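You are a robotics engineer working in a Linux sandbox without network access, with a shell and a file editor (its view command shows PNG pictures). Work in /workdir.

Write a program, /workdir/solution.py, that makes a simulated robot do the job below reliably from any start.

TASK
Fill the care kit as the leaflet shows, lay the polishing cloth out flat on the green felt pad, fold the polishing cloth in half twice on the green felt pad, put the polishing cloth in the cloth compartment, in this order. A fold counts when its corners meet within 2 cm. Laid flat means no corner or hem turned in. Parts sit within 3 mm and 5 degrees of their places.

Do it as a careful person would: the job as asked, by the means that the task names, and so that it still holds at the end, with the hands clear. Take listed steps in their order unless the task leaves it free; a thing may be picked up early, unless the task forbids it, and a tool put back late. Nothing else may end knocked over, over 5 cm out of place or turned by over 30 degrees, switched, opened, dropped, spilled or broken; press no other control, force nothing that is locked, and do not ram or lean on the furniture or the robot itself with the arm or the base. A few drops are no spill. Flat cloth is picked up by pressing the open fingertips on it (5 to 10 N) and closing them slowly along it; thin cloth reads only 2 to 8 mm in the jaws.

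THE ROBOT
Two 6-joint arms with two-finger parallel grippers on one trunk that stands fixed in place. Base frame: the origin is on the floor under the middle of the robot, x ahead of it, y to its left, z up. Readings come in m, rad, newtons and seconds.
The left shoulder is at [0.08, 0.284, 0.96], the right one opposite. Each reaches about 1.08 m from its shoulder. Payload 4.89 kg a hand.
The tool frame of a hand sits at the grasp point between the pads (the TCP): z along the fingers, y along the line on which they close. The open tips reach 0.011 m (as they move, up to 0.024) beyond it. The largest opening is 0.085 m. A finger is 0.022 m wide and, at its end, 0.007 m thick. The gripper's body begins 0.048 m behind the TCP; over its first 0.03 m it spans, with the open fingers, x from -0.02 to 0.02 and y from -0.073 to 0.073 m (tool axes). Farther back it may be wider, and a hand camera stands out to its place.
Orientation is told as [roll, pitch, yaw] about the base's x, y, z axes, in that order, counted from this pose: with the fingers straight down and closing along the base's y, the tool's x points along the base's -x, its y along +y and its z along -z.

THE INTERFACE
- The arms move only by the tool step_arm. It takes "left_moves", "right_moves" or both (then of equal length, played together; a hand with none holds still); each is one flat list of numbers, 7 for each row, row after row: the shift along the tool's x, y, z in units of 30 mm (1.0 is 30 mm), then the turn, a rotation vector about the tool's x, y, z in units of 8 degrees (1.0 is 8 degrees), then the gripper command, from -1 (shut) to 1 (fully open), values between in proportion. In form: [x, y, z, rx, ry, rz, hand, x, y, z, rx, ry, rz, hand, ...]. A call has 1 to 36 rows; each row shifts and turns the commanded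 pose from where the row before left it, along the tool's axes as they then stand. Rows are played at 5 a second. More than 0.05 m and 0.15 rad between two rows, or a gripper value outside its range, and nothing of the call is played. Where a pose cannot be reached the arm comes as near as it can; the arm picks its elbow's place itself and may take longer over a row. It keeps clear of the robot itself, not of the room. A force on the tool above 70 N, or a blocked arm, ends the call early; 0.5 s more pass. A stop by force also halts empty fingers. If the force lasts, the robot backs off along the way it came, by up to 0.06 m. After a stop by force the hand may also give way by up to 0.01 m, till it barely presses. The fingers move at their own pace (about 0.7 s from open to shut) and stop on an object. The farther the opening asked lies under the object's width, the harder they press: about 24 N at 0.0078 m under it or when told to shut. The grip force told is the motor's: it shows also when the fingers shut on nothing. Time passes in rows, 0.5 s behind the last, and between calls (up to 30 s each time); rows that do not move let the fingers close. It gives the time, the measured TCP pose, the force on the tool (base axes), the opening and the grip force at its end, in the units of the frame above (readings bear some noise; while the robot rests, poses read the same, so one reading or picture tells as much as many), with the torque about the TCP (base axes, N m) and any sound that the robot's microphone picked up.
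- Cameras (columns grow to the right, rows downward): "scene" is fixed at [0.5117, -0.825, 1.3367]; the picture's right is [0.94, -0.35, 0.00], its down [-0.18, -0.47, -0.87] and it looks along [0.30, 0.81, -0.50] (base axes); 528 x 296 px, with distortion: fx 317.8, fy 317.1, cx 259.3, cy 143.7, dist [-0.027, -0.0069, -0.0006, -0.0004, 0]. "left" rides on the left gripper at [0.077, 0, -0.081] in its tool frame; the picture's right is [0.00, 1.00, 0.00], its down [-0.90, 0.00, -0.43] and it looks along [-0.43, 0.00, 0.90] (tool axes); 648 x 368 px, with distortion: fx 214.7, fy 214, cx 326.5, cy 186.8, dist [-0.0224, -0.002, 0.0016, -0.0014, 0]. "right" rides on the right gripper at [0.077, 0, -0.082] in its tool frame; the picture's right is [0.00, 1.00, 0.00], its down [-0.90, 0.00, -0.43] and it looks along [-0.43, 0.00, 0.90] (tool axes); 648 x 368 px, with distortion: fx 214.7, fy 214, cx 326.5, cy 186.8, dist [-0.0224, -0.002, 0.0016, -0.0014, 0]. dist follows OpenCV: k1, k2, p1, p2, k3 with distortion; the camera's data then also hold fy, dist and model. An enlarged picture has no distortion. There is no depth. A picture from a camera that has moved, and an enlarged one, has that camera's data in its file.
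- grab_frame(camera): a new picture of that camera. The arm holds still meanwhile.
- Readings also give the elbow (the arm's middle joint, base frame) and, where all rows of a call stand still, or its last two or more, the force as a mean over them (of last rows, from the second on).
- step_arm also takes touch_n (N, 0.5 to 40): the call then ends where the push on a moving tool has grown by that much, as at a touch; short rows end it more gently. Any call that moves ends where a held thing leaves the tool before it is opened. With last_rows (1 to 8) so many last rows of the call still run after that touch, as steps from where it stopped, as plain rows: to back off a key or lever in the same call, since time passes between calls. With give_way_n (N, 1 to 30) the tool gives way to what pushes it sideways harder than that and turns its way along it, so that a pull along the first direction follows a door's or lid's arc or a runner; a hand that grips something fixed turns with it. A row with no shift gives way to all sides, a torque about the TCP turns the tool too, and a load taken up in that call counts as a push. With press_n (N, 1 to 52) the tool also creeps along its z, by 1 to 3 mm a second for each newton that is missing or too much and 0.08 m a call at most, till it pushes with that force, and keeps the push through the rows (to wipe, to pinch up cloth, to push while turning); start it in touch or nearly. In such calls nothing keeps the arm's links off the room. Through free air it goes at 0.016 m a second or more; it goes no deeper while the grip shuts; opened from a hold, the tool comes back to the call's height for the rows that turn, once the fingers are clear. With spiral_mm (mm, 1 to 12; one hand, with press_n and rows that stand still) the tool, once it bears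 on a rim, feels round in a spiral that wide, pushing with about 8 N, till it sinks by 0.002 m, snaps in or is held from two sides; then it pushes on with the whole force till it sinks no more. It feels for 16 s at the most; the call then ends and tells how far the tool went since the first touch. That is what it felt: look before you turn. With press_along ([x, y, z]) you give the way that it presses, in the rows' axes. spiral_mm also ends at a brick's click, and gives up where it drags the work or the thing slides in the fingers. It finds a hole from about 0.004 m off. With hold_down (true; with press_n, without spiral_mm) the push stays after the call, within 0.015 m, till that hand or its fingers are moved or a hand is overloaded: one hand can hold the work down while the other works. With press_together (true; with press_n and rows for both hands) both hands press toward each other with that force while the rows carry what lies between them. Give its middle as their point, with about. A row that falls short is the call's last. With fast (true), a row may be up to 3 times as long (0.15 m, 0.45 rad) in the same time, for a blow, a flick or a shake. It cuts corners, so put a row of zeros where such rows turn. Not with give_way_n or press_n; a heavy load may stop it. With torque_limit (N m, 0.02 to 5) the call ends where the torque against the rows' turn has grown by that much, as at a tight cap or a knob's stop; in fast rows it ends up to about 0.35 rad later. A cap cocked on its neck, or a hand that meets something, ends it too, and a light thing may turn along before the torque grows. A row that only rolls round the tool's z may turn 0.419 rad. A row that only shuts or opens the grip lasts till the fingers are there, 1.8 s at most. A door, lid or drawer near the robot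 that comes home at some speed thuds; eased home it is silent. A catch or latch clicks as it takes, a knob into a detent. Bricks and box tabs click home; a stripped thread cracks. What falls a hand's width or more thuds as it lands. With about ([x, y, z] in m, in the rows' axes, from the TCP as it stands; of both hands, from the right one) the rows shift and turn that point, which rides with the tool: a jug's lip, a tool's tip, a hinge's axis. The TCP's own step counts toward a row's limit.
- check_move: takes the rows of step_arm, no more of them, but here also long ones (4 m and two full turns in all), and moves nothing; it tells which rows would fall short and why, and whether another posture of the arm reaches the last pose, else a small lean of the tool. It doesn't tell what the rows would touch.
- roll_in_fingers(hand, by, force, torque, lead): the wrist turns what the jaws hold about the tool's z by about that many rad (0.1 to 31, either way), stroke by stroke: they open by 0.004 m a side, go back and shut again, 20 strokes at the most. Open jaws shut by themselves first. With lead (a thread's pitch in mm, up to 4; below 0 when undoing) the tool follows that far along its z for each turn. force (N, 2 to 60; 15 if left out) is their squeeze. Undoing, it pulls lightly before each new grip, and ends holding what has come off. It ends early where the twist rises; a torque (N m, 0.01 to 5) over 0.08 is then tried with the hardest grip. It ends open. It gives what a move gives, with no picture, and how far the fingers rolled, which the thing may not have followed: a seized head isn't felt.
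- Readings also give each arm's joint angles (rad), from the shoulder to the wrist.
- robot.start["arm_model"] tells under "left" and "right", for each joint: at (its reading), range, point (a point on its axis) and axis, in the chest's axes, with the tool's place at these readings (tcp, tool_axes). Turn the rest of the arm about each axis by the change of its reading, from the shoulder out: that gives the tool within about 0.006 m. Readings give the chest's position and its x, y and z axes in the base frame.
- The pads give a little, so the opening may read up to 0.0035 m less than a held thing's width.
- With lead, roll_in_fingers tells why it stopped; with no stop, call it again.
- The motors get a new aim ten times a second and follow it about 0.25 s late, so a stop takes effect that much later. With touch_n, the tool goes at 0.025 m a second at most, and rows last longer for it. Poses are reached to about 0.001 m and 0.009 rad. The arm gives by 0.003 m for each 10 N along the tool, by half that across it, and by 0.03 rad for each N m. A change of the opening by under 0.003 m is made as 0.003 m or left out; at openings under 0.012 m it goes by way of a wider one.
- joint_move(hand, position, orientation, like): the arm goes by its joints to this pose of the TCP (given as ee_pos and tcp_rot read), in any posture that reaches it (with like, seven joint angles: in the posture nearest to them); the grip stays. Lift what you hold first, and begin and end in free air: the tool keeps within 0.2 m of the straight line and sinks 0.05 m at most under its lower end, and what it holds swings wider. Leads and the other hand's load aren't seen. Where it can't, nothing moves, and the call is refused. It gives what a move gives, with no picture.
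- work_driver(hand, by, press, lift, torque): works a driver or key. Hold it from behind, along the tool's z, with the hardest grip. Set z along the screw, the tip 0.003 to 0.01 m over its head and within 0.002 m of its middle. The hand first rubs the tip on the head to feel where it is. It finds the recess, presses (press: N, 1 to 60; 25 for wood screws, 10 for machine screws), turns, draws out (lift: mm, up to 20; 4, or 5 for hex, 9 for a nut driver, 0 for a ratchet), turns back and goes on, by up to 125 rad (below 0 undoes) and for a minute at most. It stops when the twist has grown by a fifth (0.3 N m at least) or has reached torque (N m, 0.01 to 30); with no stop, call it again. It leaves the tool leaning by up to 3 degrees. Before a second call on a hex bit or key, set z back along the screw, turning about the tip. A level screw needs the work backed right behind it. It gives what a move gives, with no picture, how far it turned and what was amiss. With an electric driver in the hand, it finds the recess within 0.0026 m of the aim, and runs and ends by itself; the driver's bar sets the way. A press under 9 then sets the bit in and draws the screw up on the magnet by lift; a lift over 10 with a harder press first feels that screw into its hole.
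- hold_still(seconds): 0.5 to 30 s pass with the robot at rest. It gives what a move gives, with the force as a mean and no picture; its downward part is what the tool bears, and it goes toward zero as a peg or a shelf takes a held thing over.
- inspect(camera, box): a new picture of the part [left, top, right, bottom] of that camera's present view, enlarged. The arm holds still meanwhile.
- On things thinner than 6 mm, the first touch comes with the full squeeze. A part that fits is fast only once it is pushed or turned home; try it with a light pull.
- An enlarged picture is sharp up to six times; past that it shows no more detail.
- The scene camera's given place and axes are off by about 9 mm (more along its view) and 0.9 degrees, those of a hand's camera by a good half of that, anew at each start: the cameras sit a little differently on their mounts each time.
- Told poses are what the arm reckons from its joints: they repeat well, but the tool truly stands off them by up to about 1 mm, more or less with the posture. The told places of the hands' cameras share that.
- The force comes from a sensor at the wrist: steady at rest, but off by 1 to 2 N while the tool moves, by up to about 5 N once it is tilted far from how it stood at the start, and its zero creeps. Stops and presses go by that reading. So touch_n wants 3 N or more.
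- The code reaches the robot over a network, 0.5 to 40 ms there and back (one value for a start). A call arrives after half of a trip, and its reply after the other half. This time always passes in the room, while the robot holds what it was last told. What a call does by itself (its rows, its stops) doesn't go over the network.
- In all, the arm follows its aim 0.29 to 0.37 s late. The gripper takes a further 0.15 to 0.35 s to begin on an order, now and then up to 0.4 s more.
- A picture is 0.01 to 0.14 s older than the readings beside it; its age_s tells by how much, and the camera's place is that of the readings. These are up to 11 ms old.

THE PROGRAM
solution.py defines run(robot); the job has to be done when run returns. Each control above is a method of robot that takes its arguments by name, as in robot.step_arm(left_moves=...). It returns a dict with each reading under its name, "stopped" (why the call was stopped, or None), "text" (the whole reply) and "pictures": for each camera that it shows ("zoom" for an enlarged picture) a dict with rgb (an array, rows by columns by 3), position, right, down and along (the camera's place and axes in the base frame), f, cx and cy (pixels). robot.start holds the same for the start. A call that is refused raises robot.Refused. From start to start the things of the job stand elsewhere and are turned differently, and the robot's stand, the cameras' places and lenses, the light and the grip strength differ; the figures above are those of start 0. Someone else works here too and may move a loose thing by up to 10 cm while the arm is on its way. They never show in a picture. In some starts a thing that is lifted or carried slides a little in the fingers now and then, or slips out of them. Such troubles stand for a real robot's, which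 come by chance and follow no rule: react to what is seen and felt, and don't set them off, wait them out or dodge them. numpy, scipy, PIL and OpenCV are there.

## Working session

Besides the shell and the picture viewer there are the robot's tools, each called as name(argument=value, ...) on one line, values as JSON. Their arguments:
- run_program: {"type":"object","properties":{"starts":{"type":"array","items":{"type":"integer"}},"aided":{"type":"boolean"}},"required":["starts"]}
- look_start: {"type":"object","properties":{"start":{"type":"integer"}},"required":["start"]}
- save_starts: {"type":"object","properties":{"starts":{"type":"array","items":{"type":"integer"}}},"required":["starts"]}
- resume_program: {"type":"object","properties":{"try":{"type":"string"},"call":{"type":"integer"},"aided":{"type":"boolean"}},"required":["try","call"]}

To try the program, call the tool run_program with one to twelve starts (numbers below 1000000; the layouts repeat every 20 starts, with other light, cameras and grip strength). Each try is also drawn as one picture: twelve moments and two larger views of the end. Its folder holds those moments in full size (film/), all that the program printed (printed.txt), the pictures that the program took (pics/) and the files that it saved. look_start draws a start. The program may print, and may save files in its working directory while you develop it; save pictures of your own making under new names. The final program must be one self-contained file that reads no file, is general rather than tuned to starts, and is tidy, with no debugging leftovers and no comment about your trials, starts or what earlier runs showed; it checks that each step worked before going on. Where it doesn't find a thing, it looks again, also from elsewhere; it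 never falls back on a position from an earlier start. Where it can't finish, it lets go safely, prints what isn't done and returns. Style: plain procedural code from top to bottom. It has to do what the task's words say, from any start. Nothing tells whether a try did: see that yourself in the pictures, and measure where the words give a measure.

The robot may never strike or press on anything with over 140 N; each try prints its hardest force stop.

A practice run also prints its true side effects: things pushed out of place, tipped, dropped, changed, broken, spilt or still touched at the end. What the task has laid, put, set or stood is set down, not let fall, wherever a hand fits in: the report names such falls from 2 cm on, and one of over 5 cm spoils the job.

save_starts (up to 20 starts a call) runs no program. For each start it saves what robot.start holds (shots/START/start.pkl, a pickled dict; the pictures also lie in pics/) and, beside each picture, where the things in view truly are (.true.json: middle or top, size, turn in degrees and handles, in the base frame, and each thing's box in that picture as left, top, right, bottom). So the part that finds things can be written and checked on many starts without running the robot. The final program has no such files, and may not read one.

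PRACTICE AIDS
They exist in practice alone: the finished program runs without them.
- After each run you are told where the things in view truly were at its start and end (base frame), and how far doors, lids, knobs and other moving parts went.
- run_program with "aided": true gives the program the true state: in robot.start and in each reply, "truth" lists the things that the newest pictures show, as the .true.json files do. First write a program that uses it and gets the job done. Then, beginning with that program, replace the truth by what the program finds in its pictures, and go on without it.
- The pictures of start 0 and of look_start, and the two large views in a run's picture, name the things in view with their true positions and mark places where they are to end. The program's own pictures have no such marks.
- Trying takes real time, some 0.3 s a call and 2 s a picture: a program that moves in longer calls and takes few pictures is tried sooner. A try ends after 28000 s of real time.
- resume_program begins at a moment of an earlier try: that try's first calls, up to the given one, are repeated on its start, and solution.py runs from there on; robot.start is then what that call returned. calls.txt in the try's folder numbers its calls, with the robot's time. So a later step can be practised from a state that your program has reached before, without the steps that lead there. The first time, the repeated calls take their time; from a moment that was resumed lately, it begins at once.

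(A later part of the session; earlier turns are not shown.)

run_program(starts=[342,343,344,345,346,347,348,349,350,351,352,353], aided=true)

```text
start 342: the program ran to its end; ended at 401 s after 202 calls; force stops 0; side effects: none; picture: runs/117_start342/film.png
truly, at the start (base frame, m): cork block middle [0.752, -0.131, 0.755], turned -90.0 degrees; wax tin middle [0.757, -0.05, 0.756], turned -58.0 degrees; wax brush middle [0.75, -0.31, 0.77], turned 153.0 degrees; oil bottle middle [0.671, -0.068, 0.786], turned -131.0 degrees; yellow wax stick middle [0.691, -0.425, 0.771], turned 44.0 degrees; red wax stick middle [0.731, -0.386, 0.771], turned -48.0 degrees; black wax stick middle [0.677, -0.156, 0.771], turned 173.0 degrees; polishing cloth middle [0.911, 0.526, 0.759], its own corners [[0.82, 0.546, 0.746], [0.835, 0.468, 0.756], [0.999, 0.542, 0.741], [0.944, 0.636, 0.741]], 26% lying open; green felt pad top [0.845, 0.165, 0.743], turned -90.0 degrees; cloth compartment top [0.912, -0.15, 0.746], turned -90.0 degrees; care kit tray middle [0.912, -0.22, 0.757], turned -90.0 degrees
truly, at the end (base frame, m): cork block middle [0.883, -0.287, 0.761], turned -90.0 degrees; wax tin middle [0.97, -0.288, 0.762], turned -68.0 degrees; wax brush middle [0.97, -0.353, 0.776], turned 152.0 degrees; oil bottle middle [0.915, -0.352, 0.792], turned -132.0 degrees; yellow wax stick middle [0.835, -0.331, 0.777], turned 44.0 degrees; red wax stick middle [0.835, -0.369, 0.777], turned -48.0 degrees; black wax stick middle [0.869, -0.349, 0.777], turned 172.0 degrees; polishing cloth middle [0.918, -0.151, 0.749], its own corners [[0.842, -0.083, 0.748], [0.846, -0.087, 0.753], [0.858, -0.082, 0.747], [0.842, -0.083, 0.747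]], 26% lying open; green felt pad top [0.845, 0.165, 0.743], turned -90.0 degrees; cloth compartment top [0.912, -0.148, 0.746], turned -90.0 degrees; care kit tray middle [0.912, -0.218, 0.757], turned -90.0 degrees
The job is done.
= kit 188 probes 1113111 worst 2
= flat True draws 1 strokes 3 ((0.753, 0.98), [287, 290, 292, 293, 410, 412])
= pinch True [0.002, 0.002]
= strip True [0.264, 0.151] 0.969 (0.756, [[-6, 9, 12], [-5, 9, 4], [-282, 11, -33], 'max', 16])
= hem True [0.002, 0.002]
= packet True [0.153, 0.152] 0.951 (0.758, [[-3, 7, 2], [12, 4, 10], [-10, 0, 7], 'max', 17])
= slid 0.011 [[-1, 7, 1], [7, 3, 6], [-5, 1, 8], 'max', 14]
= crease True 0.0032
= end True [[-4, 4, -5], [-16, -1, 0], [6, 2, -4], 'max', 16]
401 873

start 343: the program ran to its end; ended at 413 s after 216 calls; force stops 0; side effects: none; picture: runs/117_start343/film.png
truly, at the start (base frame, m): cork block middle [0.653, -0.134, 0.755], turned -90.0 degrees; wax tin middle [0.653, -0.056, 0.756], turned 169.0 degrees; wax brush middle [0.694, -0.377, 0.77], turned 8.0 degrees; oil bottle middle [0.668, -0.221, 0.786], turned -110.0 degrees; yellow wax stick middle [0.636, -0.363, 0.771], turned -131.0 degrees; red wax stick middle [0.735, -0.537, 0.771], turned -172.0 degrees; black wax stick middle [0.673, -0.459, 0.771], turned -133.0 degrees; polishing cloth middle [0.787, 0.511, 0.757], its own corners [[0.694, 0.546, 0.741], [0.695, 0.467, 0.749], [0.872, 0.515, 0.741], [0.86, 0.607, 0.743]], 28% lying open; green felt pad top [0.795, 0.165, 0.743], turned -90.0 degrees; cloth compartment top [0.862, -0.15, 0.746], turned -90.0 degrees; care kit tray middle [0.862, -0.22, 0.757], turned -90.0 degrees
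truly, at the end (base frame, m): cork block middle [0.832, -0.286, 0.761], turned -90.0 degrees; wax tin middle [0.919, -0.288, 0.762], turned 169.0 degrees; wax brush middle [0.921, -0.353, 0.776], turned 7.0 degrees; oil bottle middle [0.864, -0.353, 0.792], turned -110.0 degrees; yellow wax stick middle [0.785, -0.329, 0.777], turned -131.0 degrees; red wax stick middle [0.785, -0.368, 0.777], turned -172.0 degrees; black wax stick middle [0.818, -0.349, 0.777], turned -132.0 degrees; polishing cloth middle [0.868, -0.146, 0.749], its own corners [[0.791, -0.079, 0.747], [0.794, -0.083, 0.75], [0.806, -0.074, 0.747], [0.794, -0.081, 0.747]], 27% lying open; green felt pad top [0.795, 0.165, 0.743], turned -90.0 degrees; cloth compartment top [0.863, -0.148, 0.746], turned -90.0 degrees; care kit tray middle [0.862, -0.218, 0.757], turned -90.0 degrees
The job is done.
! sight_tray [0.8613, -0.2195, 0.7398, -0.0006]
= kit 202 probes 1111113 worst 2
= flat True draws 1 strokes 3 ((0.75, 0.99), [290, 293, 296, 297, 415, 417])
= pinch True [0.002, 0.002]
= strip True [0.274, 0.151] 0.979 (0.756, [[1, 5, 0], [-3, 2, 7], [-293, -4, -10], 'max', 8])
= hem True [0.002, 0.002]
= packet True [0.153, 0.151] 0.961 (0.755, [[0, 4, 1], [1, 2, -2], [2, 2, 2], 'max', 6])
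= slid 0.015 [[1, 4, 1], [8, -5, -1], [-4, 4, 2], 'max', 12]
= crease True 0.0029
= end True [[-3, 4, -3], [-12, -7, 0], [8, 4, -2], 'max', 16]
413 870

start 344: the program ran to its end; ended at 442 s after 224 calls; force stops 0; side effects: none; picture: runs/117_start344/film.png
truly, at the start (base frame, m): cork block middle [0.689, -0.104, 0.755], turned -93.0 degrees; wax tin middle [0.712, -0.344, 0.756], turned 77.0 degrees; wax brush middle [0.627, -0.329, 0.77], turned -93.0 degrees; oil bottle middle [0.614, -0.265, 0.786], turned -2.0 degrees; yellow wax stick middle [0.714, -0.506, 0.771], turned -4.0 degrees; red wax stick middle [0.717, -0.261, 0.771], turned 30.0 degrees; black wax stick middle [0.898, -0.5, 0.771], turned -16.0 degrees; polishing cloth middle [0.872, 0.438, 0.757], its own corners [[0.802, 0.449, 0.741], [0.786, 0.383, 0.749], [0.955, 0.456, 0.741], [0.882, 0.538, 0.741]], 25% lying open; green felt pad top [0.795, 0.115, 0.743], turned -90.0 degrees; cloth compartment top [0.862, -0.2, 0.746], turned -90.0 degrees; care kit tray middle [0.862, -0.27, 0.757], turned -90.0 degrees
truly, at the end (base frame, m): cork block middle [0.833, -0.337, 0.761], turned -90.0 degrees; wax tin middle [0.921, -0.338, 0.762], turned 76.0 degrees; wax brush middle [0.922, -0.403, 0.776], turned -89.0 degrees; oil bottle middle [0.865, -0.402, 0.792], turned 146.0 degrees; yellow wax stick middle [0.785, -0.381, 0.777], turned -4.0 degrees; red wax stick middle [0.784, -0.418, 0.777], turned 29.0 degrees; black wax stick middle [0.819, -0.399, 0.777], turned -16.0 degrees; polishing cloth middle [0.868, -0.197, 0.75], its own corners [[0.788, -0.129, 0.747], [0.79, -0.131, 0.75], [0.833, -0.111, 0.747], [0.789, -0.145, 0.747]], 28%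 lying open; green felt pad top [0.795, 0.115, 0.743], turned -90.0 degrees; cloth compartment top [0.863, -0.198, 0.746], turned -90.0 degrees; care kit tray middle [0.862, -0.268, 0.757], turned -90.0 degrees
The job is done.
! #66 t=107.3 carry_part/<genexpr> r q=[0.7351,  w=0.0 stopped in row 5 (right hand): the held thing left the tool; th
! sight_tray [0.8622, -0.2679, 0.7391, -0.009]
! lying oil bottle [0.604, -0.306, 0.739, 3.338] 0.71 [0.604, -0.307, 0.757]
! stand_up oil bottle True
= kit 234 probes 1111111 worst 2
= flat True draws 1 strokes 3 ((0.752, 0.98), [290, 292, 294, 294, 413, 414])
= pinch True [0.002, 0.002]
= strip True [0.268, 0.152] 0.981 (0.756, [[-1, 4, 4], [-4, 2, 7], [-292, -3, -16], 'max', 8])
= hem True [0.002, 0.0023]
= packet True [0.146, 0.153] 0.966 (0.756, [[-1, 4, 1], [0, 1, -1], [-4, -2, 3], 'max', 7])
= slid 0.012 [[-1, 4, 1], [3, -2, 0], [-4, 0, 2], 'max', 7]
= crease True 0.0036
= end True [[-2, 2, -3], [-44, -34, 0], [22, 2, -2], 'max', 56]
442 936

start 345: the program ran to its end; ended at 379 s after 197 calls; force stops 0; side effects: none; picture: runs/117_start345/film.png
truly, at the start (base frame, m): cork block middle [0.66, -0.166, 0.755], turned 94.0 degrees; wax tin middle [0.7, -0.092, 0.756], turned -87.0 degrees; wax brush middle [0.716, -0.259, 0.77], turned -115.0 degrees; oil bottle middle [0.668, -0.332, 0.786], turned 10.0 degrees; yellow wax stick middle [0.65, -0.481, 0.771], turned 3.0 degrees; red wax stick middle [0.663, -0.244, 0.771], turned 84.0 degrees; black wax stick middle [0.647, -0.393, 0.771], turned 97.0 degrees; polishing cloth middle [0.795, 0.476, 0.756], its own corners [[0.686, 0.485, 0.741], [0.709, 0.412, 0.75], [0.871, 0.496, 0.741], [0.841, 0.581, 0.741]], 29% lying open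; green felt pad top [0.795, 0.115, 0.743], turned -90.0 degrees; cloth compartment top [0.862, -0.2, 0.746], turned -90.0 degrees; care kit tray middle [0.862, -0.27, 0.757], turned -90.0 degrees
truly, at the end (base frame, m): cork block middle [0.831, -0.336, 0.761], turned 89.0 degrees; wax tin middle [0.919, -0.337, 0.762], turned -87.0 degrees; wax brush middle [0.921, -0.402, 0.776], turned -116.0 degrees; oil bottle middle [0.864, -0.402, 0.792], turned 10.0 degrees; yellow wax stick middle [0.785, -0.379, 0.777], turned 2.0 degrees; red wax stick middle [0.783, -0.418, 0.777], turned 83.0 degrees; black wax stick middle [0.818, -0.399, 0.777], turned 96.0 degrees; polishing cloth middle [0.868, -0.197, 0.749], its own corners [[0.795, -0.124, 0.747], [0.796, -0.129, 0.75], [0.807, -0.124, 0.747], [0.797, -0.129, 0.747]], 27% lying open; green felt pad top [0.795, 0.115, 0.743], turned -90.0 degrees; cloth compartment top [0.862, -0.197, 0.746], turned -91.0 degrees; care kit tray middle [0.862, -0.267, 0.757], turned -91.0 degrees
The job is done.
= kit 174 probes 1111112 worst 2
= flat True draws 1 strokes 3 ((0.755, 0.97), [290, 292, 295, 295, 413, 415])
= pinch True [0.002, 0.002]
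= strip True [0.27, 0.15] 0.982 (0.757, [[-4, 12, 1], [-5, -1, 6], [-294, 10, -12], 'max', 13])
= hem True [0.002, 0.002]
= packet True [0.149, 0.153] 0.959 (0.757, [[-5, 11, 1], [4, -3, -1], [-6, 0, 2], 'max', 13])
= slid 0.016 [[-5, 10, 1], [6, -2, 0], [-6, 0, 2], 'max', 13]
= crease True 0.0028
= end True [[-1, 5, -3], [-10, -5, 0], [6, 0, -2], 'max', 12]
379 817

start 346: the program ran to its end; ended at 395 s after 200 calls; force stops 0; side effects: none; picture: runs/117_start346/film.png
truly, at the start (base frame, m): cork block middle [0.671, -0.163, 0.755], turned -71.0 degrees; wax tin middle [0.676, -0.055, 0.756], turned -82.0 degrees; wax brush middle [0.715, -0.524, 0.77], turned -51.0 degrees; oil bottle middle [0.717, -0.283, 0.786], turned 118.0 degrees; yellow wax stick middle [0.636, -0.459, 0.771], turned 116.0 degrees; red wax stick middle [0.653, -0.281, 0.771], turned -88.0 degrees; black wax stick middle [0.652, -0.358, 0.771], turned -99.0 degrees; polishing cloth middle [0.813, 0.548, 0.755], its own corners [[0.731, 0.549, 0.741], [0.729, 0.48, 0.75], [0.919, 0.574, 0.741], [0.802, 0.639, 0.741]], 29% lying open; green felt pad top [0.795, 0.165, 0.743], turned -90.0 degrees; cloth compartment top [0.862, -0.15, 0.746], turned -90.0 degrees; care kit tray middle [0.862, -0.22, 0.757], turned -90.0 degrees
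truly, at the end (base frame, m): cork block middle [0.831, -0.287, 0.761], turned -90.0 degrees; wax tin middle [0.919, -0.289, 0.762], turned -83.0 degrees; wax brush middle [0.922, -0.354, 0.776], turned -51.0 degrees; oil bottle middle [0.865, -0.353, 0.792], turned 118.0 degrees; yellow wax stick middle [0.784, -0.331, 0.777], turned 115.0 degrees; red wax stick middle [0.785, -0.368, 0.777], turned -88.0 degrees; black wax stick middle [0.819, -0.35, 0.777], turned -101.0 degrees; polishing cloth middle [0.868, -0.147, 0.749], its own corners [[0.791, -0.083, 0.747], [0.796, -0.084, 0.749], [0.809, -0.074, 0.747], [0.794, -0.082, 0.747]], 27% lying open; green felt pad top [0.795, 0.165, 0.743], turned -90.0 degrees; cloth compartment top [0.863, -0.148, 0.746], turned -90.0 degrees; care kit tray middle [0.862, -0.218, 0.757], turned -90.0 degrees
The job is done.
= kit 188 probes 1311111 worst 2
= flat True draws 1 strokes 3 ((0.751, 0.99), [291, 293, 293, 296, 413, 416])
= pinch True [0.0021, 0.0021]
= strip True [0.271, 0.151] 0.979 (0.756, [[-1, 5, 0], [-4, -1, 5], [-292, -2, -12], 'max', 6])
= hem True [0.0021, 0.0021]
= packet True [0.151, 0.15] 0.976 (0.754, [[-1, 4, 1], [2, 0, -1], [4, 0, 3], 'max', 6])
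= slid 0.015 [[-1, 4, 1], [11, -6, 0], [-3, 3, 2], 'max', 13]
= crease True 0.0029
= end True [[-5, 1, -2], [-15, -8, 0], [8, 6, -1], 'max', 20]
395 832

start 347: the program ran to its end; ended at 388 s after 196 calls; force stops 0; side effects: none; picture: runs/117_start347/film.png
truly, at the start (base frame, m): cork block middle [0.669, -0.192, 0.755], turned 106.0 degrees; wax tin middle [0.67, -0.067, 0.756], turned -107.0 degrees; wax brush middle [0.696, -0.291, 0.77], turned -3.0 degrees; oil bottle middle [0.779, -0.436, 0.786], turned -110.0 degrees; yellow wax stick middle [0.691, -0.342, 0.771], turned -128.0 degrees; red wax stick middle [0.73, -0.413, 0.771], turned 91.0 degrees; black wax stick middle [0.66, -0.5, 0.771], turned 45.0 degrees; polishing cloth middle [0.806, 0.419, 0.756], its own corners [[0.698, 0.436, 0.747], [0.721, 0.362, 0.749], [0.902, 0.429, 0.741], [0.87, 0.509, 0.741]], 29% lying open; green felt pad top [0.795, 0.165, 0.743], turned -90.0 degrees; cloth compartment top [0.862, -0.15, 0.746], turned -90.0 degrees; care kit tray middle [0.862, -0.22, 0.757], turned -90.0 degrees
truly, at the end (base frame, m): cork block middle [0.832, -0.286, 0.761], turned 89.0 degrees; wax tin middle [0.92, -0.287, 0.762], turned -107.0 degrees; wax brush middle [0.921, -0.351, 0.776], turned -14.0 degrees; oil bottle middle [0.865, -0.352, 0.792], turned -110.0 degrees; yellow wax stick middle [0.785, -0.329, 0.777], turned -129.0 degrees; red wax stick middle [0.786, -0.367, 0.777], turned 90.0 degrees; black wax stick middle [0.817, -0.348, 0.777], turned 44.0 degrees; polishing cloth middle [0.868, -0.146, 0.749], its own corners [[0.791, -0.079, 0.747], [0.794, -0.082, 0.756], [0.807, -0.072, 0.747], [0.796, -0.08, 0.747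]], 27% lying open; green felt pad top [0.795, 0.165, 0.743], turned -90.0 degrees; cloth compartment top [0.863, -0.147, 0.746], turned -91.0 degrees; care kit tray middle [0.862, -0.217, 0.757], turned -91.0 degrees
The job is done.
= kit 177 probes 1111111 worst 3
= flat True draws 1 strokes 3 ((0.753, 0.99), [290, 290, 294, 296, 410, 418])
= pinch True [0.0019, 0.0019]
= strip True [0.269, 0.15] 0.986 (0.755, [[-2, 10, 0], [-6, -2, 8], [-293, 1, -13], 'max', 10])
= hem True [0.0019, 0.0019]
= packet True [0.148, 0.151] 0.968 (0.756, [[-1, 8, 0], [4, -2, -2], [-4, 4, 2], 'max', 12])
= slid 0.013 [[0, 7, 0], [6, -4, -2], [-5, 4, 2], 'max', 13]
= crease True 0.0041
= end True [[-3, 3, -9], [-11, -8, 0], [9, 4, -4], 'max', 19]
388 811

start 348: the program ran to its end; ended at 439 s after 222 calls; force stops 0; side effects: none; picture: runs/117_start348/film.png
truly, at the start (base frame, m): cork block middle [0.735, -0.18, 0.755], turned 99.0 degrees; wax tin middle [0.702, -0.076, 0.756], turned 173.0 degrees; wax brush middle [0.838, -0.513, 0.77], turned -90.0 degrees; oil bottle middle [0.725, -0.264, 0.786], turned 82.0 degrees; yellow wax stick middle [0.784, -0.277, 0.771], turned -104.0 degrees; red wax stick middle [0.683, -0.375, 0.771], turned 87.0 degrees; black wax stick middle [0.84, -0.419, 0.771], turned 63.0 degrees; polishing cloth middle [0.831, 0.504, 0.756], its own corners [[0.73, 0.5, 0.741], [0.766, 0.43, 0.749], [0.912, 0.546, 0.741], [0.797, 0.59, 0.741]], 26% lying open; green felt pad top [0.845, 0.165, 0.743], turned -90.0 degrees; cloth compartment top [0.912, -0.15, 0.746], turned -90.0 degrees
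truly, at the end (base frame, m): cork block middle [0.882, -0.288, 0.761], turned 90.0 degrees; wax tin middle [0.971, -0.289, 0.762], turned 173.0 degrees; wax brush middle [0.973, -0.354, 0.776], turned -100.0 degrees; oil bottle middle [0.915, -0.354, 0.792], turned 82.0 degrees; yellow wax stick middle [0.836, -0.333, 0.777], turned -104.0 degrees; red wax stick middle [0.835, -0.37, 0.777], turned 87.0 degrees; black wax stick middle [0.869, -0.351, 0.777], turned 13.0 degrees; polishing cloth middle [0.918, -0.148, 0.749], its own corners [[0.844, -0.08, 0.748], [0.848, -0.082, 0.752], [0.858, -0.074, 0.747], [0.849, -0.078, 0.747]], 27% lying open; green felt pad top [0.845, 0.165, 0.743], turned -90.0 degrees; cloth compartment top [0.912, -0.15, 0.746], turned -90.0 degrees; care kit tray middle [0.912, -0.22, 0.757], turned -90.0 degrees
The job is done.
! held cork block [-3.1, 0.4, 1.4]
! sight_tray [0.9122, -0.2189, 0.7391, -0.0042]
! lying wax brush [0.868, -0.483, 0.739, 3.101] 0.31 [0.884, -0.484, 0.77]
= kit 209 probes 1111111 worst 2
= flat True draws 1 strokes 5 ((0.752, 0.98), [290, 291, 291, 293, 412, 413])
= pinch True [0.002, 0.002]
= strip True [0.275, 0.151] 0.971 (0.756, [[-1, 5, 1], [-6, 3, 7], [-292, -9, -12], 'max', 10])
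= hem True [0.002, 0.0024]
= packet True [0.152, 0.15] 0.96 (0.755, [[-2, 3, 0], [1, 2, -2], [0, 2, 2], 'max', 5])
= slid 0.014 [[-1, 4, 0], [10, -4, -2], [-4, 5, 2], 'max', 13]
= crease True 0.0032
= end True [[-4, 2, -4], [-9, -4, 0], [8, 5, -3], 'max', 15]
439 897

start 349: the program ran to its end; ended at 407 s after 212 calls; force stops 0; side effects: none; picture: runs/117_start349/film.png
truly, at the start (base frame, m): cork block middle [0.683, -0.308, 0.755], turned -81.0 degrees; wax tin middle [0.653, -0.19, 0.756], turned -100.0 degrees; wax brush middle [0.663, -0.402, 0.77], turned 107.0 degrees; oil bottle middle [0.722, -0.177, 0.786], turned -174.0 degrees; yellow wax stick middle [0.704, -0.62, 0.771], turned 46.0 degrees; red wax stick middle [0.72, -0.231, 0.771], turned -95.0 degrees; black wax stick middle [0.698, -0.547, 0.771], turned -170.0 degrees; polishing cloth middle [0.758, 0.36, 0.756], its own corners [[0.655, 0.396, 0.743], [0.665, 0.324, 0.751], [0.855, 0.336, 0.741], [0.802, 0.464, 0.741]], 30% lying open; green felt pad top [0.795, 0.065, 0.743], turned -90.0 degrees; cloth compartment top [0.862, -0.25, 0.746], turned -90.0 degrees; care kit tray middle [0.862, -0.32, 0.757], turned -90.0 degrees
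truly, at the end (base frame, m): cork block middle [0.832, -0.387, 0.761], turned -90.0 degrees; wax tin middle [0.92, -0.388, 0.762], turned -102.0 degrees; wax brush middle [0.922, -0.454, 0.776], turned 106.0 degrees; oil bottle middle [0.866, -0.454, 0.792], turned 176.0 degrees; yellow wax stick middle [0.786, -0.433, 0.777], turned 46.0 degrees; red wax stick middle [0.786, -0.47, 0.777], turned -96.0 degrees; black wax stick middle [0.819, -0.451, 0.777], turned -171.0 degrees; polishing cloth middle [0.868, -0.25, 0.749], its own corners [[0.792, -0.182, 0.747], [0.794, -0.189, 0.75], [0.809, -0.177, 0.747], [0.795, -0.181, 0.747]], 27% lying open; green felt pad top [0.795, 0.065, 0.743], turned -90.0 degrees; cloth compartment top [0.862, -0.249, 0.746], turned -90.0 degrees; care kit tray middle [0.862, -0.319, 0.757], turned -90.0 degrees
The job is done.
! #27 t=38.4 pack_part/pick_part r q=[0.6529, -  w=0.0769 stopped in row 5 (right hand): the force on the tool changed
! lying wax tin [0.66, -0.238, 0.739, 3.509] 0.0 [0.637, -0.248, 0.756]
! lying wax tin [0.649, -0.253, 0.739, 5.722] 0.25 [0.637, -0.248, 0.756]
= kit 202 probes 1111111 worst 1
= flat True draws 1 strokes 3 ((0.753, 0.98), [290, 292, 293, 294, 413, 414])
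= pinch True [0.0019, 0.0019]
= strip True [0.272, 0.152] 0.965 (0.758, [[-4, 14, 7], [-5, 4, 5], [-292, 0, -16], 'max', 16])
= hem True [0.0019, 0.0019]
= packet True [0.15, 0.151] 0.976 (0.755, [[-2, 10, 0], [5, 2, 0], [-2, 5, 3], 'max', 11])
= slid 0.015 [[-1, 10, 1], [12, -3, 0], [-8, 8, 2], 'max', 20]
= crease True 0.0031
= end True [[-2, 7, -3], [-14, -4, 0], [9, 6, -2], 'max', 19]
407 883

start 350: the program ran to its end; ended at 534 s after 281 calls; force stops 0; side effects: none; picture: runs/117_start350/film.png
truly, at the start (base frame, m): cork block middle [0.698, -0.188, 0.755], turned -95.0 degrees; wax tin middle [0.645, -0.095, 0.756], turned -58.0 degrees; wax brush middle [0.684, -0.551, 0.77], turned -96.0 degrees; oil bottle middle [0.675, -0.259, 0.786], turned -121.0 degrees; yellow wax stick middle [0.71, -0.388, 0.771], turned -129.0 degrees; red wax stick middle [0.71, -0.329, 0.771], turned -61.0 degrees; black wax stick middle [0.617, -0.228, 0.771], turned 140.0 degrees; polishing cloth middle [0.843, 0.473, 0.758], its own corners [[0.76, 0.499, 0.742], [0.764, 0.425, 0.755], [0.949, 0.477, 0.741], [0.847, 0.566, 0.741]], 26% lying open; green felt pad top [0.795, 0.115, 0.743], turned -90.0 degrees; cloth compartment top [0.862, -0.2, 0.746], turned -90.0 degrees; care kit tray middle [0.862, -0.27, 0.757], turned -90.0 degrees
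truly, at the end (base frame, m): cork block middle [0.831, -0.338, 0.761], turned -90.0 degrees; wax tin middle [0.92, -0.34, 0.762], turned -58.0 degrees; wax brush middle [0.922, -0.405, 0.776], turned -96.0 degrees; oil bottle middle [0.866, -0.404, 0.792], turned -122.0 degrees; yellow wax stick middle [0.786, -0.383, 0.777], turned -129.0 degrees; red wax stick middle [0.785, -0.421, 0.777], turned -61.0 degrees; black wax stick middle [0.818, -0.402, 0.777], turned 140.0 degrees; polishing cloth middle [0.765, 0.095, 0.744], its own corners [[0.919, 0.237, 0.744], [0.905, -0.057, 0.751], [0.614, -0.05, 0.744], [0.622, 0.246, 0.744]], 100% lying open; green felt pad top [0.795, 0.115, 0.743], turned -90.0 degrees; cloth compartment top [0.862, -0.2, 0.746], turned -90.0 degrees; care kit tray middle [0.862, -0.27, 0.757], turned -90.0 degrees
Stopped, as the cloth could not be pinched. Not done: fold the cloth twice; put the cloth in its compartment.
= kit 201 probes 1511111 worst 1
= flat True draws 1 strokes 3 ((0.751, 0.99), [289, 292, 296, 297, 415, 416])
= pinch False [0.0296, 0.0296]
= flat True draws 1 strokes 7 ((0.751, 1.0), [289, 293, 296, 298, 416, 416])
= pinch False [0.0296, 0.0296]
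= flat True draws 1 strokes 11 ((0.751, 1.0), [289, 293, 296, 297, 415, 417])
= pinch False [0.0299, 0.0296]
= flat True draws 1 strokes 15 ((0.751, 1.0), [291, 294, 296, 297, 415, 418])
= pinch False [0.0299, 0.0296]
= flat True draws 1 strokes 19 ((0.751, 1.0), [291, 294, 296, 297, 415, 419])
534 984

start 351: the program ran to its end; ended at 386 s after 224 calls; force stops 0; side effects: none; picture: runs/117_start351/film.png
truly, at the start (base frame, m): cork block middle [0.687, -0.068, 0.755], turned -80.0 degrees; wax tin middle [0.674, -0.245, 0.756], turned -44.0 degrees; wax brush middle [0.73, -0.421, 0.77], turned -133.0 degrees; oil bottle middle [0.691, -0.147, 0.786], turned -55.0 degrees; yellow wax stick middle [0.627, -0.153, 0.771], turned -46.0 degrees; red wax stick middle [0.636, -0.349, 0.771], turned -123.0 degrees; black wax stick middle [0.728, -0.326, 0.771], turned -25.0 degrees; polishing cloth middle [0.772, 0.597, 0.755], its own corners [[0.661, 0.58, 0.741], [0.707, 0.512, 0.748], [0.853, 0.634, 0.741], [0.731, 0.681, 0.741]], 33% lying open; green felt pad top [0.795, 0.215, 0.743], turned -90.0 degrees; cloth compartment top [0.862, -0.1, 0.746], turned -90.0 degrees; care kit tray middle [0.862, -0.17, 0.757], turned -90.0 degrees
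truly, at the end (base frame, m): cork block middle [0.833, -0.237, 0.761], turned -89.0 degrees; wax tin middle [0.922, -0.24, 0.762], turned -55.0 degrees; wax brush middle [0.923, -0.303, 0.776], turned -133.0 degrees; oil bottle middle [0.868, -0.305, 0.792], turned -55.0 degrees; yellow wax stick middle [0.787, -0.283, 0.777], turned -45.0 degrees; red wax stick middle [0.787, -0.32, 0.777], turned -122.0 degrees; black wax stick middle [0.819, -0.301, 0.777], turned -30.0 degrees; polishing cloth middle [0.812, 0.133, 0.752], its own corners [[0.951, 0.147, 0.744], [0.932, 0.087, 0.762], [0.784, 0.018, 0.741], [0.701, 0.294, 0.744]], 51% lying open; green felt pad top [0.795, 0.215, 0.743], turned -90.0 degrees; cloth compartment top [0.862, -0.1, 0.746], turned -90.0 degrees; care kit tray middle [0.862, -0.17, 0.757], turned -90.0 degrees
Stopped, as the cloth does not lie flat. Not done: lay the cloth out flat; fold the cloth twice; put the cloth in its compartment.
! #30 t=49.9 carry_part/<genexpr> r q=[0.9181,   w=0.0 stopped in row 9 (right hand): the held thing left the tool; th
! on tray wax tin [0.861, -0.229, 0.761, 0.0] [0.862, -0.23, 0.778]
! held wax tin [3.2, -2.7, 1.2]
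! seat failed wax tin
! on tray wax tin [0.87, -0.226, 0.761, 0.0] [0.867, -0.229, 0.778]
= kit 302 probes 93311111 worst 2
! #211 t=355.6 draw_onto_pad/drag l q=[0.9142,   w=0.0017 stopped in row 28 (left hand): the force on the tool changed
= flat False draws 1 strokes 1 ((0.795, 0.51), [65, 165, 211, 288, 290, 311])
386 678

start 352: the program ran to its end; ended at 390 s after 194 calls; force stops 0; side effects: none; picture: runs/117_start352/film.png
truly, at the start (base frame, m): cork block middle [0.693, -0.183, 0.755], turned -90.0 degrees; wax tin middle [0.608, -0.107, 0.756], turned 171.0 degrees; wax brush middle [0.687, -0.263, 0.77], turned -115.0 degrees; oil bottle middle [0.705, -0.106, 0.786], turned -70.0 degrees; yellow wax stick middle [0.617, -0.214, 0.771], turned -132.0 degrees; red wax stick middle [0.688, -0.433, 0.771], turned 63.0 degrees; black wax stick middle [0.63, -0.259, 0.771], turned 6.0 degrees; polishing cloth middle [0.754, 0.422, 0.755], its own corners [[0.666, 0.444, 0.741], [0.669, 0.364, 0.75], [0.848, 0.44, 0.741], [0.768, 0.529, 0.741]], 28% lying open; green felt pad top [0.795, 0.115, 0.743], turned -90.0 degrees; cloth compartment top [0.862, -0.2, 0.746], turned -90.0 degrees; care kit tray middle [0.862, -0.27, 0.757], turned -90.0 degrees
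truly, at the end (base frame, m): cork block middle [0.832, -0.339, 0.761], turned -90.0 degrees; wax tin middle [0.921, -0.339, 0.762], turned 172.0 degrees; wax brush middle [0.922, -0.405, 0.776], turned -115.0 degrees; oil bottle middle [0.865, -0.405, 0.792], turned -70.0 degrees; yellow wax stick middle [0.786, -0.382, 0.777], turned -107.0 degrees; red wax stick middle [0.786, -0.42, 0.777], turned 63.0 degrees; black wax stick middle [0.82, -0.402, 0.777], turned 6.0 degrees; polishing cloth middle [0.866, -0.205, 0.754], its own corners [[0.782, -0.145, 0.747], [0.786, -0.145, 0.749], [0.858, -0.15, 0.747], [0.784, -0.157, 0.747]], 26% lying open; green felt pad top [0.795, 0.115, 0.743], turned -90.0 degrees; cloth compartment top [0.862, -0.2, 0.746], turned -90.0 degrees; care kit tray middle [0.862, -0.27, 0.757], turned -90.0 degrees
The job is done.
= kit 186 probes 1111111 worst 2
= flat True draws 1 strokes 3 ((0.752, 0.98), [290, 293, 295, 295, 413, 416])
= pinch True [0.0019, 0.0019]
= strip True [0.274, 0.151] 0.98 (0.757, [[3, 3, 1], [-2, 5, 9], [-292, -6, -11], 'max', 10])
= hem True [0.0019, 0.0024]
= packet True [0.152, 0.151] 0.948 (0.757, [[2, 3, 1], [-1, 4, 0], [2, 0, 2], 'max', 4])
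= slid 0.01 [[2, 3, 1], [9, -4, -1], [-4, 4, 2], 'max', 10]
= crease True 0.0035
= end True [[-4, 0, -2], [-74, -7, 0], [37, -8, -1], 'max', 76]
390 807

start 353: the program ran to its end; ended at 388 s after 198 calls; force stops 0; side effects: none; picture: runs/117_start353/film.png
truly, at the start (base frame, m): cork block middle [0.644, -0.224, 0.755], turned -180.0 degrees; wax tin middle [0.677, -0.13, 0.756], turned -87.0 degrees; wax brush middle [0.691, -0.362, 0.77], turned -79.0 degrees; oil bottle middle [0.619, -0.343, 0.786], turned 49.0 degrees; yellow wax stick middle [0.722, -0.232, 0.771], turned -28.0 degrees; red wax stick middle [0.699, -0.518, 0.771], turned -107.0 degrees; black wax stick middle [0.669, -0.432, 0.771], turned -18.0 degrees; polishing cloth middle [0.833, 0.373, 0.757], its own corners [[0.734, 0.395, 0.741], [0.748, 0.313, 0.749], [0.925, 0.394, 0.743], [0.815, 0.469, 0.741]], 28% lying open; green felt pad top [0.795, 0.115, 0.743], turned -90.0 degrees; cloth compartment top [0.862, -0.2, 0.746], turned -90.0 degrees; care kit tray middle [0.862, -0.27, 0.757], turned -90.0 degrees
truly, at the end (base frame, m): cork block middle [0.831, -0.336, 0.761], turned -90.0 degrees; wax tin middle [0.92, -0.337, 0.762], turned -88.0 degrees; wax brush middle [0.921, -0.404, 0.776], turned -79.0 degrees; oil bottle middle [0.864, -0.402, 0.792], turned 48.0 degrees; yellow wax stick middle [0.786, -0.38, 0.777], turned -28.0 degrees; red wax stick middle [0.786, -0.419, 0.777], turned -107.0 degrees; black wax stick middle [0.818, -0.399, 0.777], turned -19.0 degrees; polishing cloth middle [0.87, -0.197, 0.752], its own corners [[0.792, -0.125, 0.747], [0.795, -0.132, 0.749], [0.839, -0.115, 0.747], [0.793, -0.139, 0.747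]], 27% lying open; green felt pad top [0.795, 0.115, 0.743], turned -90.0 degrees; cloth compartment top [0.862, -0.198, 0.746], turned -90.0 degrees; care kit tray middle [0.862, -0.268, 0.757], turned -90.0 degrees
The job is done.
= kit 183 probes 1111211 worst 2
= flat True draws 1 strokes 3 ((0.753, 0.99), [290, 294, 294, 296, 414, 417])
= pinch True [0.002, 0.002]
= strip True [0.27, 0.151] 0.978 (0.756, [[-2, 10, 0], [-6, 1, 4], [-291, 6, -15], 'max', 10])
= hem True [0.002, 0.002]
= packet True [0.148, 0.151] 0.965 (0.758, [[-1, 8, 1], [6, 0, -1], [-6, 6, 2], 'max', 14])
= slid 0.014 [[-2, 8, 1], [7, -1, -1], [-6, 6, 2], 'max', 15]
= crease True 0.0028
= end True [[-3, 7, -2], [-46, -24, 0], [22, 2, -1], 'max', 52]
388 820
```

```bash
cd /workdir; grep -n "pinch" runs/117_start350/log.txt | head -20 | cut -c1-330; echo; grep -n "#21[0-9] \|#20[5-9] " runs/117_start351/log.txt | cut -c1-300
```

```text
203:#156 t=290.1 pinch_middles/pinch l q=[0.8831, 0.0848, 0.7523, -0.004, -0.003, 0.0] F=[0.3, 0.8, 0.7] w=0.0411  
204:#156 t=290.1 pinch_middles/pinch r q=[0.6226, 0.0926, 0.7548, -0.0089, 0.103, 0.0001] F=[0.1, -0.1, -0.3] w=0.0411  
205:#157 t=291.7 pinch_middles/pinch l q=[0.8836, 0.0842, 0.7433, -0.004, -0.003, 0.002] F=[-0.6, 0.0, 1.8] w=0.0411 stopped in row 5 (left hand): the force on the tool changed by as much as was asked; the c 
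206:#158 t=293.3 pinch_middles/pinch r q=[0.6224, 0.0917, 0.7435, -0.0089, 0.103, 0.0001] F=[0.1, -0.6, 1.8] w=0.0411 stopped in row 5 (right hand): the force on the tool changed by as much as was asked; the  
207:#159 t=302.5 pinch_middles/pinch l q=[0.884, 0.0839, 0.7452, -0.003, 0.007, 0.002] F=[-0.3, 1.8, 7.4] w=0.0044  
208:#159 t=302.5 pinch_middles/pinch r q=[0.6228, 0.0917, 0.7451, -0.0139, 0.101, 0.0006] F=[-1.2, -0.9, 9.5] w=0.0048  
209:#160 t=304.5 pinch_middles/pinch l q=[0.8825, 0.0844, 0.7596, -0.014, -0.007, 0.0011] F=[0.0, 1.1, 0.4] w=0.0015  
210:#160 t=304.5 pinch_middles/pinch r q=[0.6219, 0.0907, 0.7602, -0.0122, 0.0939, -0.0061] F=[0.5, -0.4, -0.8] w=0.0015  
211:#161 t=305.7 pinch_middles/pinch l q=[0.8833, 0.0837, 0.7485, -0.005, -0.002, -0.005] F=[0.1, 0.4, 0.3] w=0.0015  
212:#161 t=305.7 pinch_middles/pinch r q=[0.6228, 0.0915, 0.748, -0.0139, 0.099, 0.0006] F=[0.4, -0.5, -0.5] w=0.0015  
215:#163 t=308.9 pinch/let_go l q=[0.8834, 0.0835, 0.8434, -0.005, -0.0, -0.005] F=[-0.4, 0.5, 0.3] w=0.0296  
216:#163 t=308.9 pinch/let_go r q=[0.6204, 0.0908, 0.843, -0.0139, 0.099, 0.0006] F=[0.0, 0.0, -0.4] w=0.0296  
217:   = pinch False [0.0296, 0.0296]
247:#187 t=351.7 pinch_middles/pinch l q=[0.8812, 0.0867, 0.7523, -0.01, -0.005, 0.0] F=[-0.8, 0.3, 0.4] w=0.0417  
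248:#187 t=351.7 pinch_middles/pinch r q=[0.6226, 0.0908, 0.7533, -0.0091, 0.098, -0.0039] F=[0.5, 0.0, -0.4] w=0.0411  
249:#188 t=353.2 pinch_middles/pinch l q=[0.8826, 0.0869, 0.7433, 0.0, 0.002, 0.005] F=[-0.9, 0.3, 1.6] w=0.0417 stopped in row 5 (left hand): the force on the tool changed by as much as was asked; the c 
250:#189 t=354.8 pinch_middles/pinch r q=[0.6228, 0.0904, 0.7436, -0.0091, 0.1, -0.0029] F=[0.3, -0.8, 1.3] w=0.0411 stopped in row 6 (right hand): the force on the tool changed by as much as was asked; the  
251:#190 t=359.7 pinch_middles/pinch l q=[0.883, 0.0853, 0.745, -0.002, 0.005, -0.0] F=[-2.1, -1.3, 8.6] w=0.0015  
252:#190 t=359.7 pinch_middles/pinch r q=[0.6231, 0.092, 0.7451, -0.0089, 0.103, 0.0001] F=[-1.2, 0.0, 8.9] w=0.0015  
253:#191 t=361.0 pinch_middles/pinch l q=[0.8827, 0.0877, 0.7598, -0.002, -0.007, -0.002] F=[-0.8, 0.6, 0.2] w=0.0015  

260:#205 t=326.5 draw_onto_pad/hang_before_edge l q=[0.4737, 0.3668, 0.89, -1.3723, -0.1602, 0.7807] F=[0.8, -0.7, 0.4] w=0.0017  
261:#206 t=328.8 draw_onto_pad/hang_before_edge l q=[0.5599, 0.3662, 0.7644, -1.3713, -0.1608, 0.7796] F=[0.6, -0.8, 0.5] w=0.0017  
262:#207 t=336.8 draw_onto_pad/drag l q=[0.7396, 0.3671, 0.7594, -1.372, -0.1457, 0.7235] F=[-0.2, -0.6, 0.7] w=0.0017  
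263:#208 t=341.1 draw_onto_pad/drag l q=[0.8299, 0.3669, 0.7599, -1.3693, -0.0964, 0.4947] F=[-0.8, -0.7, 0.9] w=0.0017  
264:#209 PIC 044_wing_spans right
267:#210 t=349.2 draw_onto_pad/drag l q=[0.9028, 0.2234, 0.759, -1.8143, 0.0618, 0.269] F=[-0.3, 0.1, -0.5] w=0.0017  
268:#211 t=355.6 draw_onto_pad/drag l q=[0.9142, 0.1047, 0.7562, -2.1417, 0.0526, 0.091] F=[-0.2, -1.4, 1.4] w=0.0017 stopped in row 28 (left hand): the force on the tool changed by as much as was asked; the  
269:#212 t=359.0 draw_onto_pad/drag l q=[0.8393, 0.1064, 0.9612, -2.1417, 0.0531, 0.0919] F=[0.0, -0.4, -0.5] w=0.0017  
270:#213 t=360.7 draw_onto_pad/drag l q=[0.8538, 0.1046, 0.9757, -2.1417, 0.0531, 0.0919] F=[-0.3, -0.2, -0.9] w=0.0017  
271:#214 t=363.9 draw_onto_pad/drag l q=[0.9023, 0.1041, 0.7564, -2.148, 0.0573, 0.088] F=[-1.4, 0.4, 1.8] w=0.0017  
272:#215 t=365.2 draw_onto_pad/drag l q=[0.9136, 0.0989, 0.7553, -2.1469, 0.0506, 0.0816] F=[-1.7, 1.0, 3.4] w=0.0017  
273:#216 t=369.4 spread_cloth/lay_corner_down l q=[0.9334, 0.0781, 0.8289, -2.1515, 0.1814, 0.0298] F=[-0.5, 0.1, -1.6] w=0.0316  
274:#217 t=374.1 lay_corner_down/stroke l q=[0.9036, 0.109, 0.7578, -0.0023, 0.037, -0.0141] F=[0.0, -0.3, -0.8] w=0.0  
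275:#218 t=375.7 lay_corner_down/stroke l q=[0.9036, 0.1089, 0.7453, -0.0023, 0.037, -0.0141] F=[-0.4, 0.0, 1.0] w=0.0 stopped in row 5 (left hand): the force on the tool changed by as much as was asked; the c 
276:#219 t=377.3 lay_corner_down/stroke l q=[0.9135, 0.0995, 0.7455, -0.0022, 0.037, -0.0121] F=[-1.6, 2.1, 2.9] w=0.0  
```

```bash
cd /workdir; ls runs/117_start352 | tail -22 | tr '\n' ' '; cat dev/mp.py; cat src/50_spread.py
```

```text
030_wing_spans.pkl 031_look_down.pkl 032_look_down.pkl 033_far_hem.pkl 034_look_down.pkl 035_far_hem.pkl 036_look_down.pkl 037_look_down.pkl 038_overhang_at.pkl 039_look_down.pkl calls.txt film film.png flat.state kit.state log.txt packet.state pics printed.txt solution.py strip.state survey.state import cv2,numpy as np,sys,glob,pickle
# usage: mp.py cols width glob...   (pkl pictures, turned upright)
cols=int(sys.argv[1]); W=int(sys.argv[2]); ims=[]
for g in sys.argv[3:]:
    for f in sorted(glob.glob('runs/'+g+'.pkl')):
        im=np.ascontiguousarray(pickle.load(open(f,'rb'))['rgb'][::-1,::-1,::-1]); h,w=im.shape[:2]
        im=cv2.resize(im,(W,int(W*368/648)),interpolation=cv2.INTER_AREA); cv2.putText(im,f[5:-4].replace('_start',' '),(3,12),0,0.4,(255,0,255)); ims.append(im)
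while len(ims)%cols: ims.append(ims[0]*0)
cv2.imwrite('v/a.png',np.vstack([np.hstack(ims[i:i+cols]) for i in range(0,len(ims),cols)]))
# ---------------------------------------------------------------- laying the cloth out

SIDE = 0.294
CELL = 0.001
SNAG_FORCE = 6


def pad_top():
    return S["table"] + PAD_SIZE[2]


def cloth_points(pic, centre, half, z, in_tray=False, past_edge=-0.002):
    """The cloth as points a millimetre apart at the height z; none if it is not there."""
    pics = without([pic], packed_shapes() + ([] if in_tray else [tray_points(0.004)]))
    plan = plan_view(pics, "cloth on pine" if in_tray else "cloth", centre, half, [z], CELL)
    cells = grid(centre, half, z, CELL)
    labels, _ = ndimage.label(ndimage.binary_closing((plan > 0.5) & (cells[..., 0] > S["edge"] - past_edge)))
    sizes = np.bincount(labels.ravel())
    sizes[0] = 0
    return cells[(sizes > max(0.4 * sizes.max(), 0.003 / CELL ** 2))[labels]]


def area(points):
    return len(points) * CELL ** 2


def farthest(points, way):
    return points[(points @ way).argmax()]


def leftward(way):
    return np.cross(UP, way)


def corners_of(points):
    """The cloth's corners, anticlockwise from the far left one, and the width of the bluntest."""
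    skew = wrap(np.radians(cv2.minAreaRect(points[:, :2].astype(np.float32) * 1000)[2]), QUARTER)
    corners, blunt = [], 0.0
    for k in range(4):
        way = heading(skew + (k + 0.5) * QUARTER)
        corners.append(farthest(points, way))
        blunt = max(blunt, np.ptp(points[(points - corners[-1]) @ way > -0.005] @ leftward(way)))
    return np.array(corners), blunt


def sight_cloth():
    """The cloth, wherever it lies on the bench."""
    for x, y in ((-0.05, 0.28), (-0.05, 0.0), (0.0, 0.5)):
        move("left", view_pose("left", S["pad"], x, y, 0.27), step=0.048, width=0)
        points = cloth_points(look("left"), here("left")[:3], 0.5, S["table"] + 0.01)
        if len(points):
            return points
    raise Stuck("the cloth was not found")


def holds_cloth(hand):
    return 0.0007 < opening(hand) < 0.009


def clamped(hands, thickest):
    """Whether the jaws have shut on cloth no thicker than this. Where a stiff fold blocks them, they shut anew."""
    for _ in range(3):
        blocked = [hand for hand in hands if opening(hand) >= thickest]
        if blocked:
            set_grip(blocked, max(opening(hand) for hand in blocked) + 0.006)
            set_grip(blocked, 0)
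    return all(0.0007 < opening(hand) < thickest for hand in hands)


def grasp_tip(heap):
    """Take the raised corner of the heap by its faces, with the left hand."""
    outward, pitch = heading(np.radians(-139)), np.radians(38)
    near = farthest(heap, outward) - 0.04 * outward
    close = cloth_points(look_down("left", near, 0.14, 0.2), near, 0.12, S["table"] + 0.009)
    if not len(close):
        return False
    tip = farthest(close, outward)
    yaw = bearing(heap.mean(0) - tip) + 0.1
    spot = at_height(tip, S["table"] + 0.011 * np.sin(pitch) + 0.002) + 0.011 * heading(yaw)
    q = pose(spot, yaw, pitch * heading(yaw)[:2])
    back = shifted(q, -0.04 * heading(yaw) + 0.005 * UP)
    move("left", shifted(back, 0.06 * UP), back, width=0.028)
    move("left", q, step=0.01)
    set_grip(["left"], 0)
    return clamped(["left"], 0.009)


def corner_pose(spot, yaw, slant):
    """The left hand's pose with a corner in it; the slant lets the cloth's diagonal hang straight."""
    return reachable("left", spot, yaw, -slant * heading(yaw)[:2])


def hang_before_edge(y, yaw):
    """Lift the held cloth clear and let it down before the table's edge."""
    x, low, high, start = S["edge"], S["table"] + 0.025, S["table"] + 0.38, here("left")
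    lifted = 0.9 * at_height(start, S["table"] + 0.13) + 0.1 * vec(x, y, high)
    move("left", reachable("left", lifted, start[3], start[4:] / 2),
         pose(vec(x + 0.1, (start[1] + y) / 2, high), (start[3] + yaw) / 2),
         corner_pose(vec(x - 0.12, y, high), yaw, 0.8), corner_pose(vec(x - 0.12, y, low + 0.125), yaw, 0.8), step=0.035)
    move("left", corner_pose(vec(x - 0.035, y, low), yaw, 0.8), step=0.02)


def drag(way):
    """Draw the held cloth along a way. Where it catches on the table's edge, lift it free and go on."""
    for slope in (0.7, 1.0, 1.3, 1.5):
        if move("left", *way, step=0.005, touch_n=SNAG_FORCE) or not touched():
            break
        q = here("left")
        span = max(q[0] - S["edge"], 0.03)
        freeing = [shifted(q, vec(span * np.cos(a) - span, 0, span * np.sin(a))) for a in (0.5 * slope, slope)]
        move("left", shifted(q, vec(-0.012, 0, 0.005)), *freeing, step=0.02)
        move("left", shifted(freeing[1], 0.02 * vec(np.cos(slope), 0, np.sin(slope))), step=0.005, touch_n=SNAG_FORCE)
        move("left", freeing[0], shifted(q, vec(-0.012, 0, 0)), step=0.02)
        way = [p for p in way if apart(p, way[-1]) < apart(q, way[-1])]
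    return holds_cloth("left") and apart(here("left"), way[-1]) < 0.012


def wing_spans(axis):
    """How far the held cloth reaches to the right and to the left of the line along which it was drawn."""
    points = cloth_points(look("right"), S["pad"][:3] + (0, 0.08, 0), 0.36, pad_top())
    aside = (points - here("left")[:3]) @ leftward(heading(axis))
    return -aside.min(initial=0), aside.max(initial=0)


def draw_onto_pad(yaw):
    """Draw the held cloth over the table's edge, which opens it, and swing it round square onto the pad."""
    arc = [placed(S["pad"], vec(0.118, -0.118, PAD_SIZE[2] + 0.012))]
    for k in range(8):
        arc.insert(0, at_height(arc[0] - 0.036 * heading((k - 7.5) * np.pi / 32 - 0.87), S["table"] + 0.02))
    hang_before_edge(arc[0][1], yaw)
    straight = [corner_pose(vec(S["edge"] + 0.12, *arc[0][1:]), yaw, 0.8), corner_pose(arc[0], yaw, 0.5)]
    if not drag(straight) or min(wing_spans(0)) < 0.155:
        return False
    swing = [corner_pose(arc[k], yaw - k * np.pi / 32, 0.5 - 0.05 * k) for k in range(1, 9)]
    return drag(swing)


def let_go(hands, width=0.03):
    set_grip(hands, width)
    follow({hand: [shifted(here(hand), 0.08 * UP - 0.015 * tool_axes(here(hand))[:, 2])] for hand in hands}, 0.03)


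def lay_corner_down():
    q, ahead = here("left"), heading(-QUARTER / 2)
    low = shifted(q, 0.008 * ahead + (pad_top() + 0.008 - q[2]) * UP)
    way = [low, shifted(low, 0.016 * ahead + 0.005 * UP), shifted(low, 0.03 * ahead + 0.006 * UP),
           shifted(low, 0.02 * ahead + 0.08 * UP)]
    follow({"left": [reachable("left", p[:3], p[3], p[4:]) for p in way]}, 0.008, widths=[0, 0.032, 0.032, 0.032])
    stroke(q[:3] - 0.014 * ahead, 0.015 * ahead)


def stroke(spot, shift):
    """Press the shut fingertips on the cloth and slide it along with them."""
    hand = "left" if spot[1] > S["pad"][1] or spot[0] > S["pad"][0] else "right"
    if hand == "right":
        move("left", pose(vec(S["edge"] + 0.1, S["pad"][1] + 0.2, S["table"] + 0.28)), step=0.048)
    q = reachable(hand, at_height(spot, pad_top()) + shift + 0.02 * UP)
    q = shifted(q, -shift - 0.02 * UP)
    move(hand, reachable(hand, q[:3] + 0.1 * UP), shifted(q, 0.015 * UP), width=0)
    move(hand, shifted(q, -0.008 * UP), step=0.004, touch_n=3)
    q = shifted(here(hand), -0.0015 * UP)
    move(hand, q, shifted(q, shift), step=0.006)
    move(hand, shifted(q, shift + 0.01 * UP), reachable(hand, q[:3] + shift + 0.1 * UP))
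    if hand == "right":
        watch_pad()


def squared(corners):
    """Where the corners of the smooth cloth belong. A diagonal that is taut already stays as it lies."""
    half = SIDE / np.sqrt(2)
    taut = [k for k in range(4) if apart(corners[k], corners[k - 2]) > 2 * half - 0.008] or list(range(4))
    middle = corners[taut].mean(0)
    out = unit(sum(turn(-k * QUARTER) @ (corners[k] - middle) for k in taut))
    return np.array([middle + half * turn(k * QUARTER) @ out for k in range(4)])


def on_pad(points, margin):
    return np.abs((points - S["pad"][:3]) @ turn(S["pad"][3]))[:, :2].max() < PAD_SIZE[0] / 2 + margin


def smoothed_corners():
    """Stroke the pleats out of the cloth. Returns its corners if it then lies flat on the pad, else None."""
    for strokes_left in (3, 2, 1, 0):
        points = cloth_points(look_down("left", S["pad"][:3], 0.3, 0.5), S["pad"][:3], 0.26, pad_top() + 0.001)
        if area(points) < 0.75 * SIDE ** 2:
            return None
        corners, blunt = corners_of(points)
        lacks = squared(corners) - corners
        slack = np.linalg.norm(lacks, axis=1)
        if slack.max() < (0.006 if strokes_left > 1 else 0.01):
            return corners if blunt < 0.022 and area(points) > 0.93 * SIDE ** 2 and on_pad(corners, 0.015) else None
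        for k in np.flatnonzero(slack > 0.005) if strokes_left else ():
            stroke(corners[k] + 0.03 * unit(points.mean(0) - corners[k]), lacks[k] + 0.002 * unit(lacks[k]))
    return None


def watch_pad():
    """Put the right hand where its camera sees the pad and the left arm has room."""
    move("right", pose(vec(S["edge"] + 0.02, S["pad"][1] - 0.22, S["table"] + 0.28), 0, (0, 0.35)), step=0.048, width=0)


def spread_cloth():
    """Lay the heap out flat on the pad. Returns the cloth's corners."""
    watch_pad()
    for _ in range(4):
        if grasp_tip(sight_cloth()):
            break
        let_go(["left"])
    else:
        raise Stuck("no corner of the cloth could be taken")
    for attempt in range(6):
        if draw_onto_pad(QUARTER if attempt % 2 else 0.2 - QUARTER):
            break
    else:
        raise Stuck("the cloth did not open")
    lay_corner_down()
    corners = smoothed_corners()
    if corners is None:
        raise Stuck("the cloth does not lie flat")
    return corners
```

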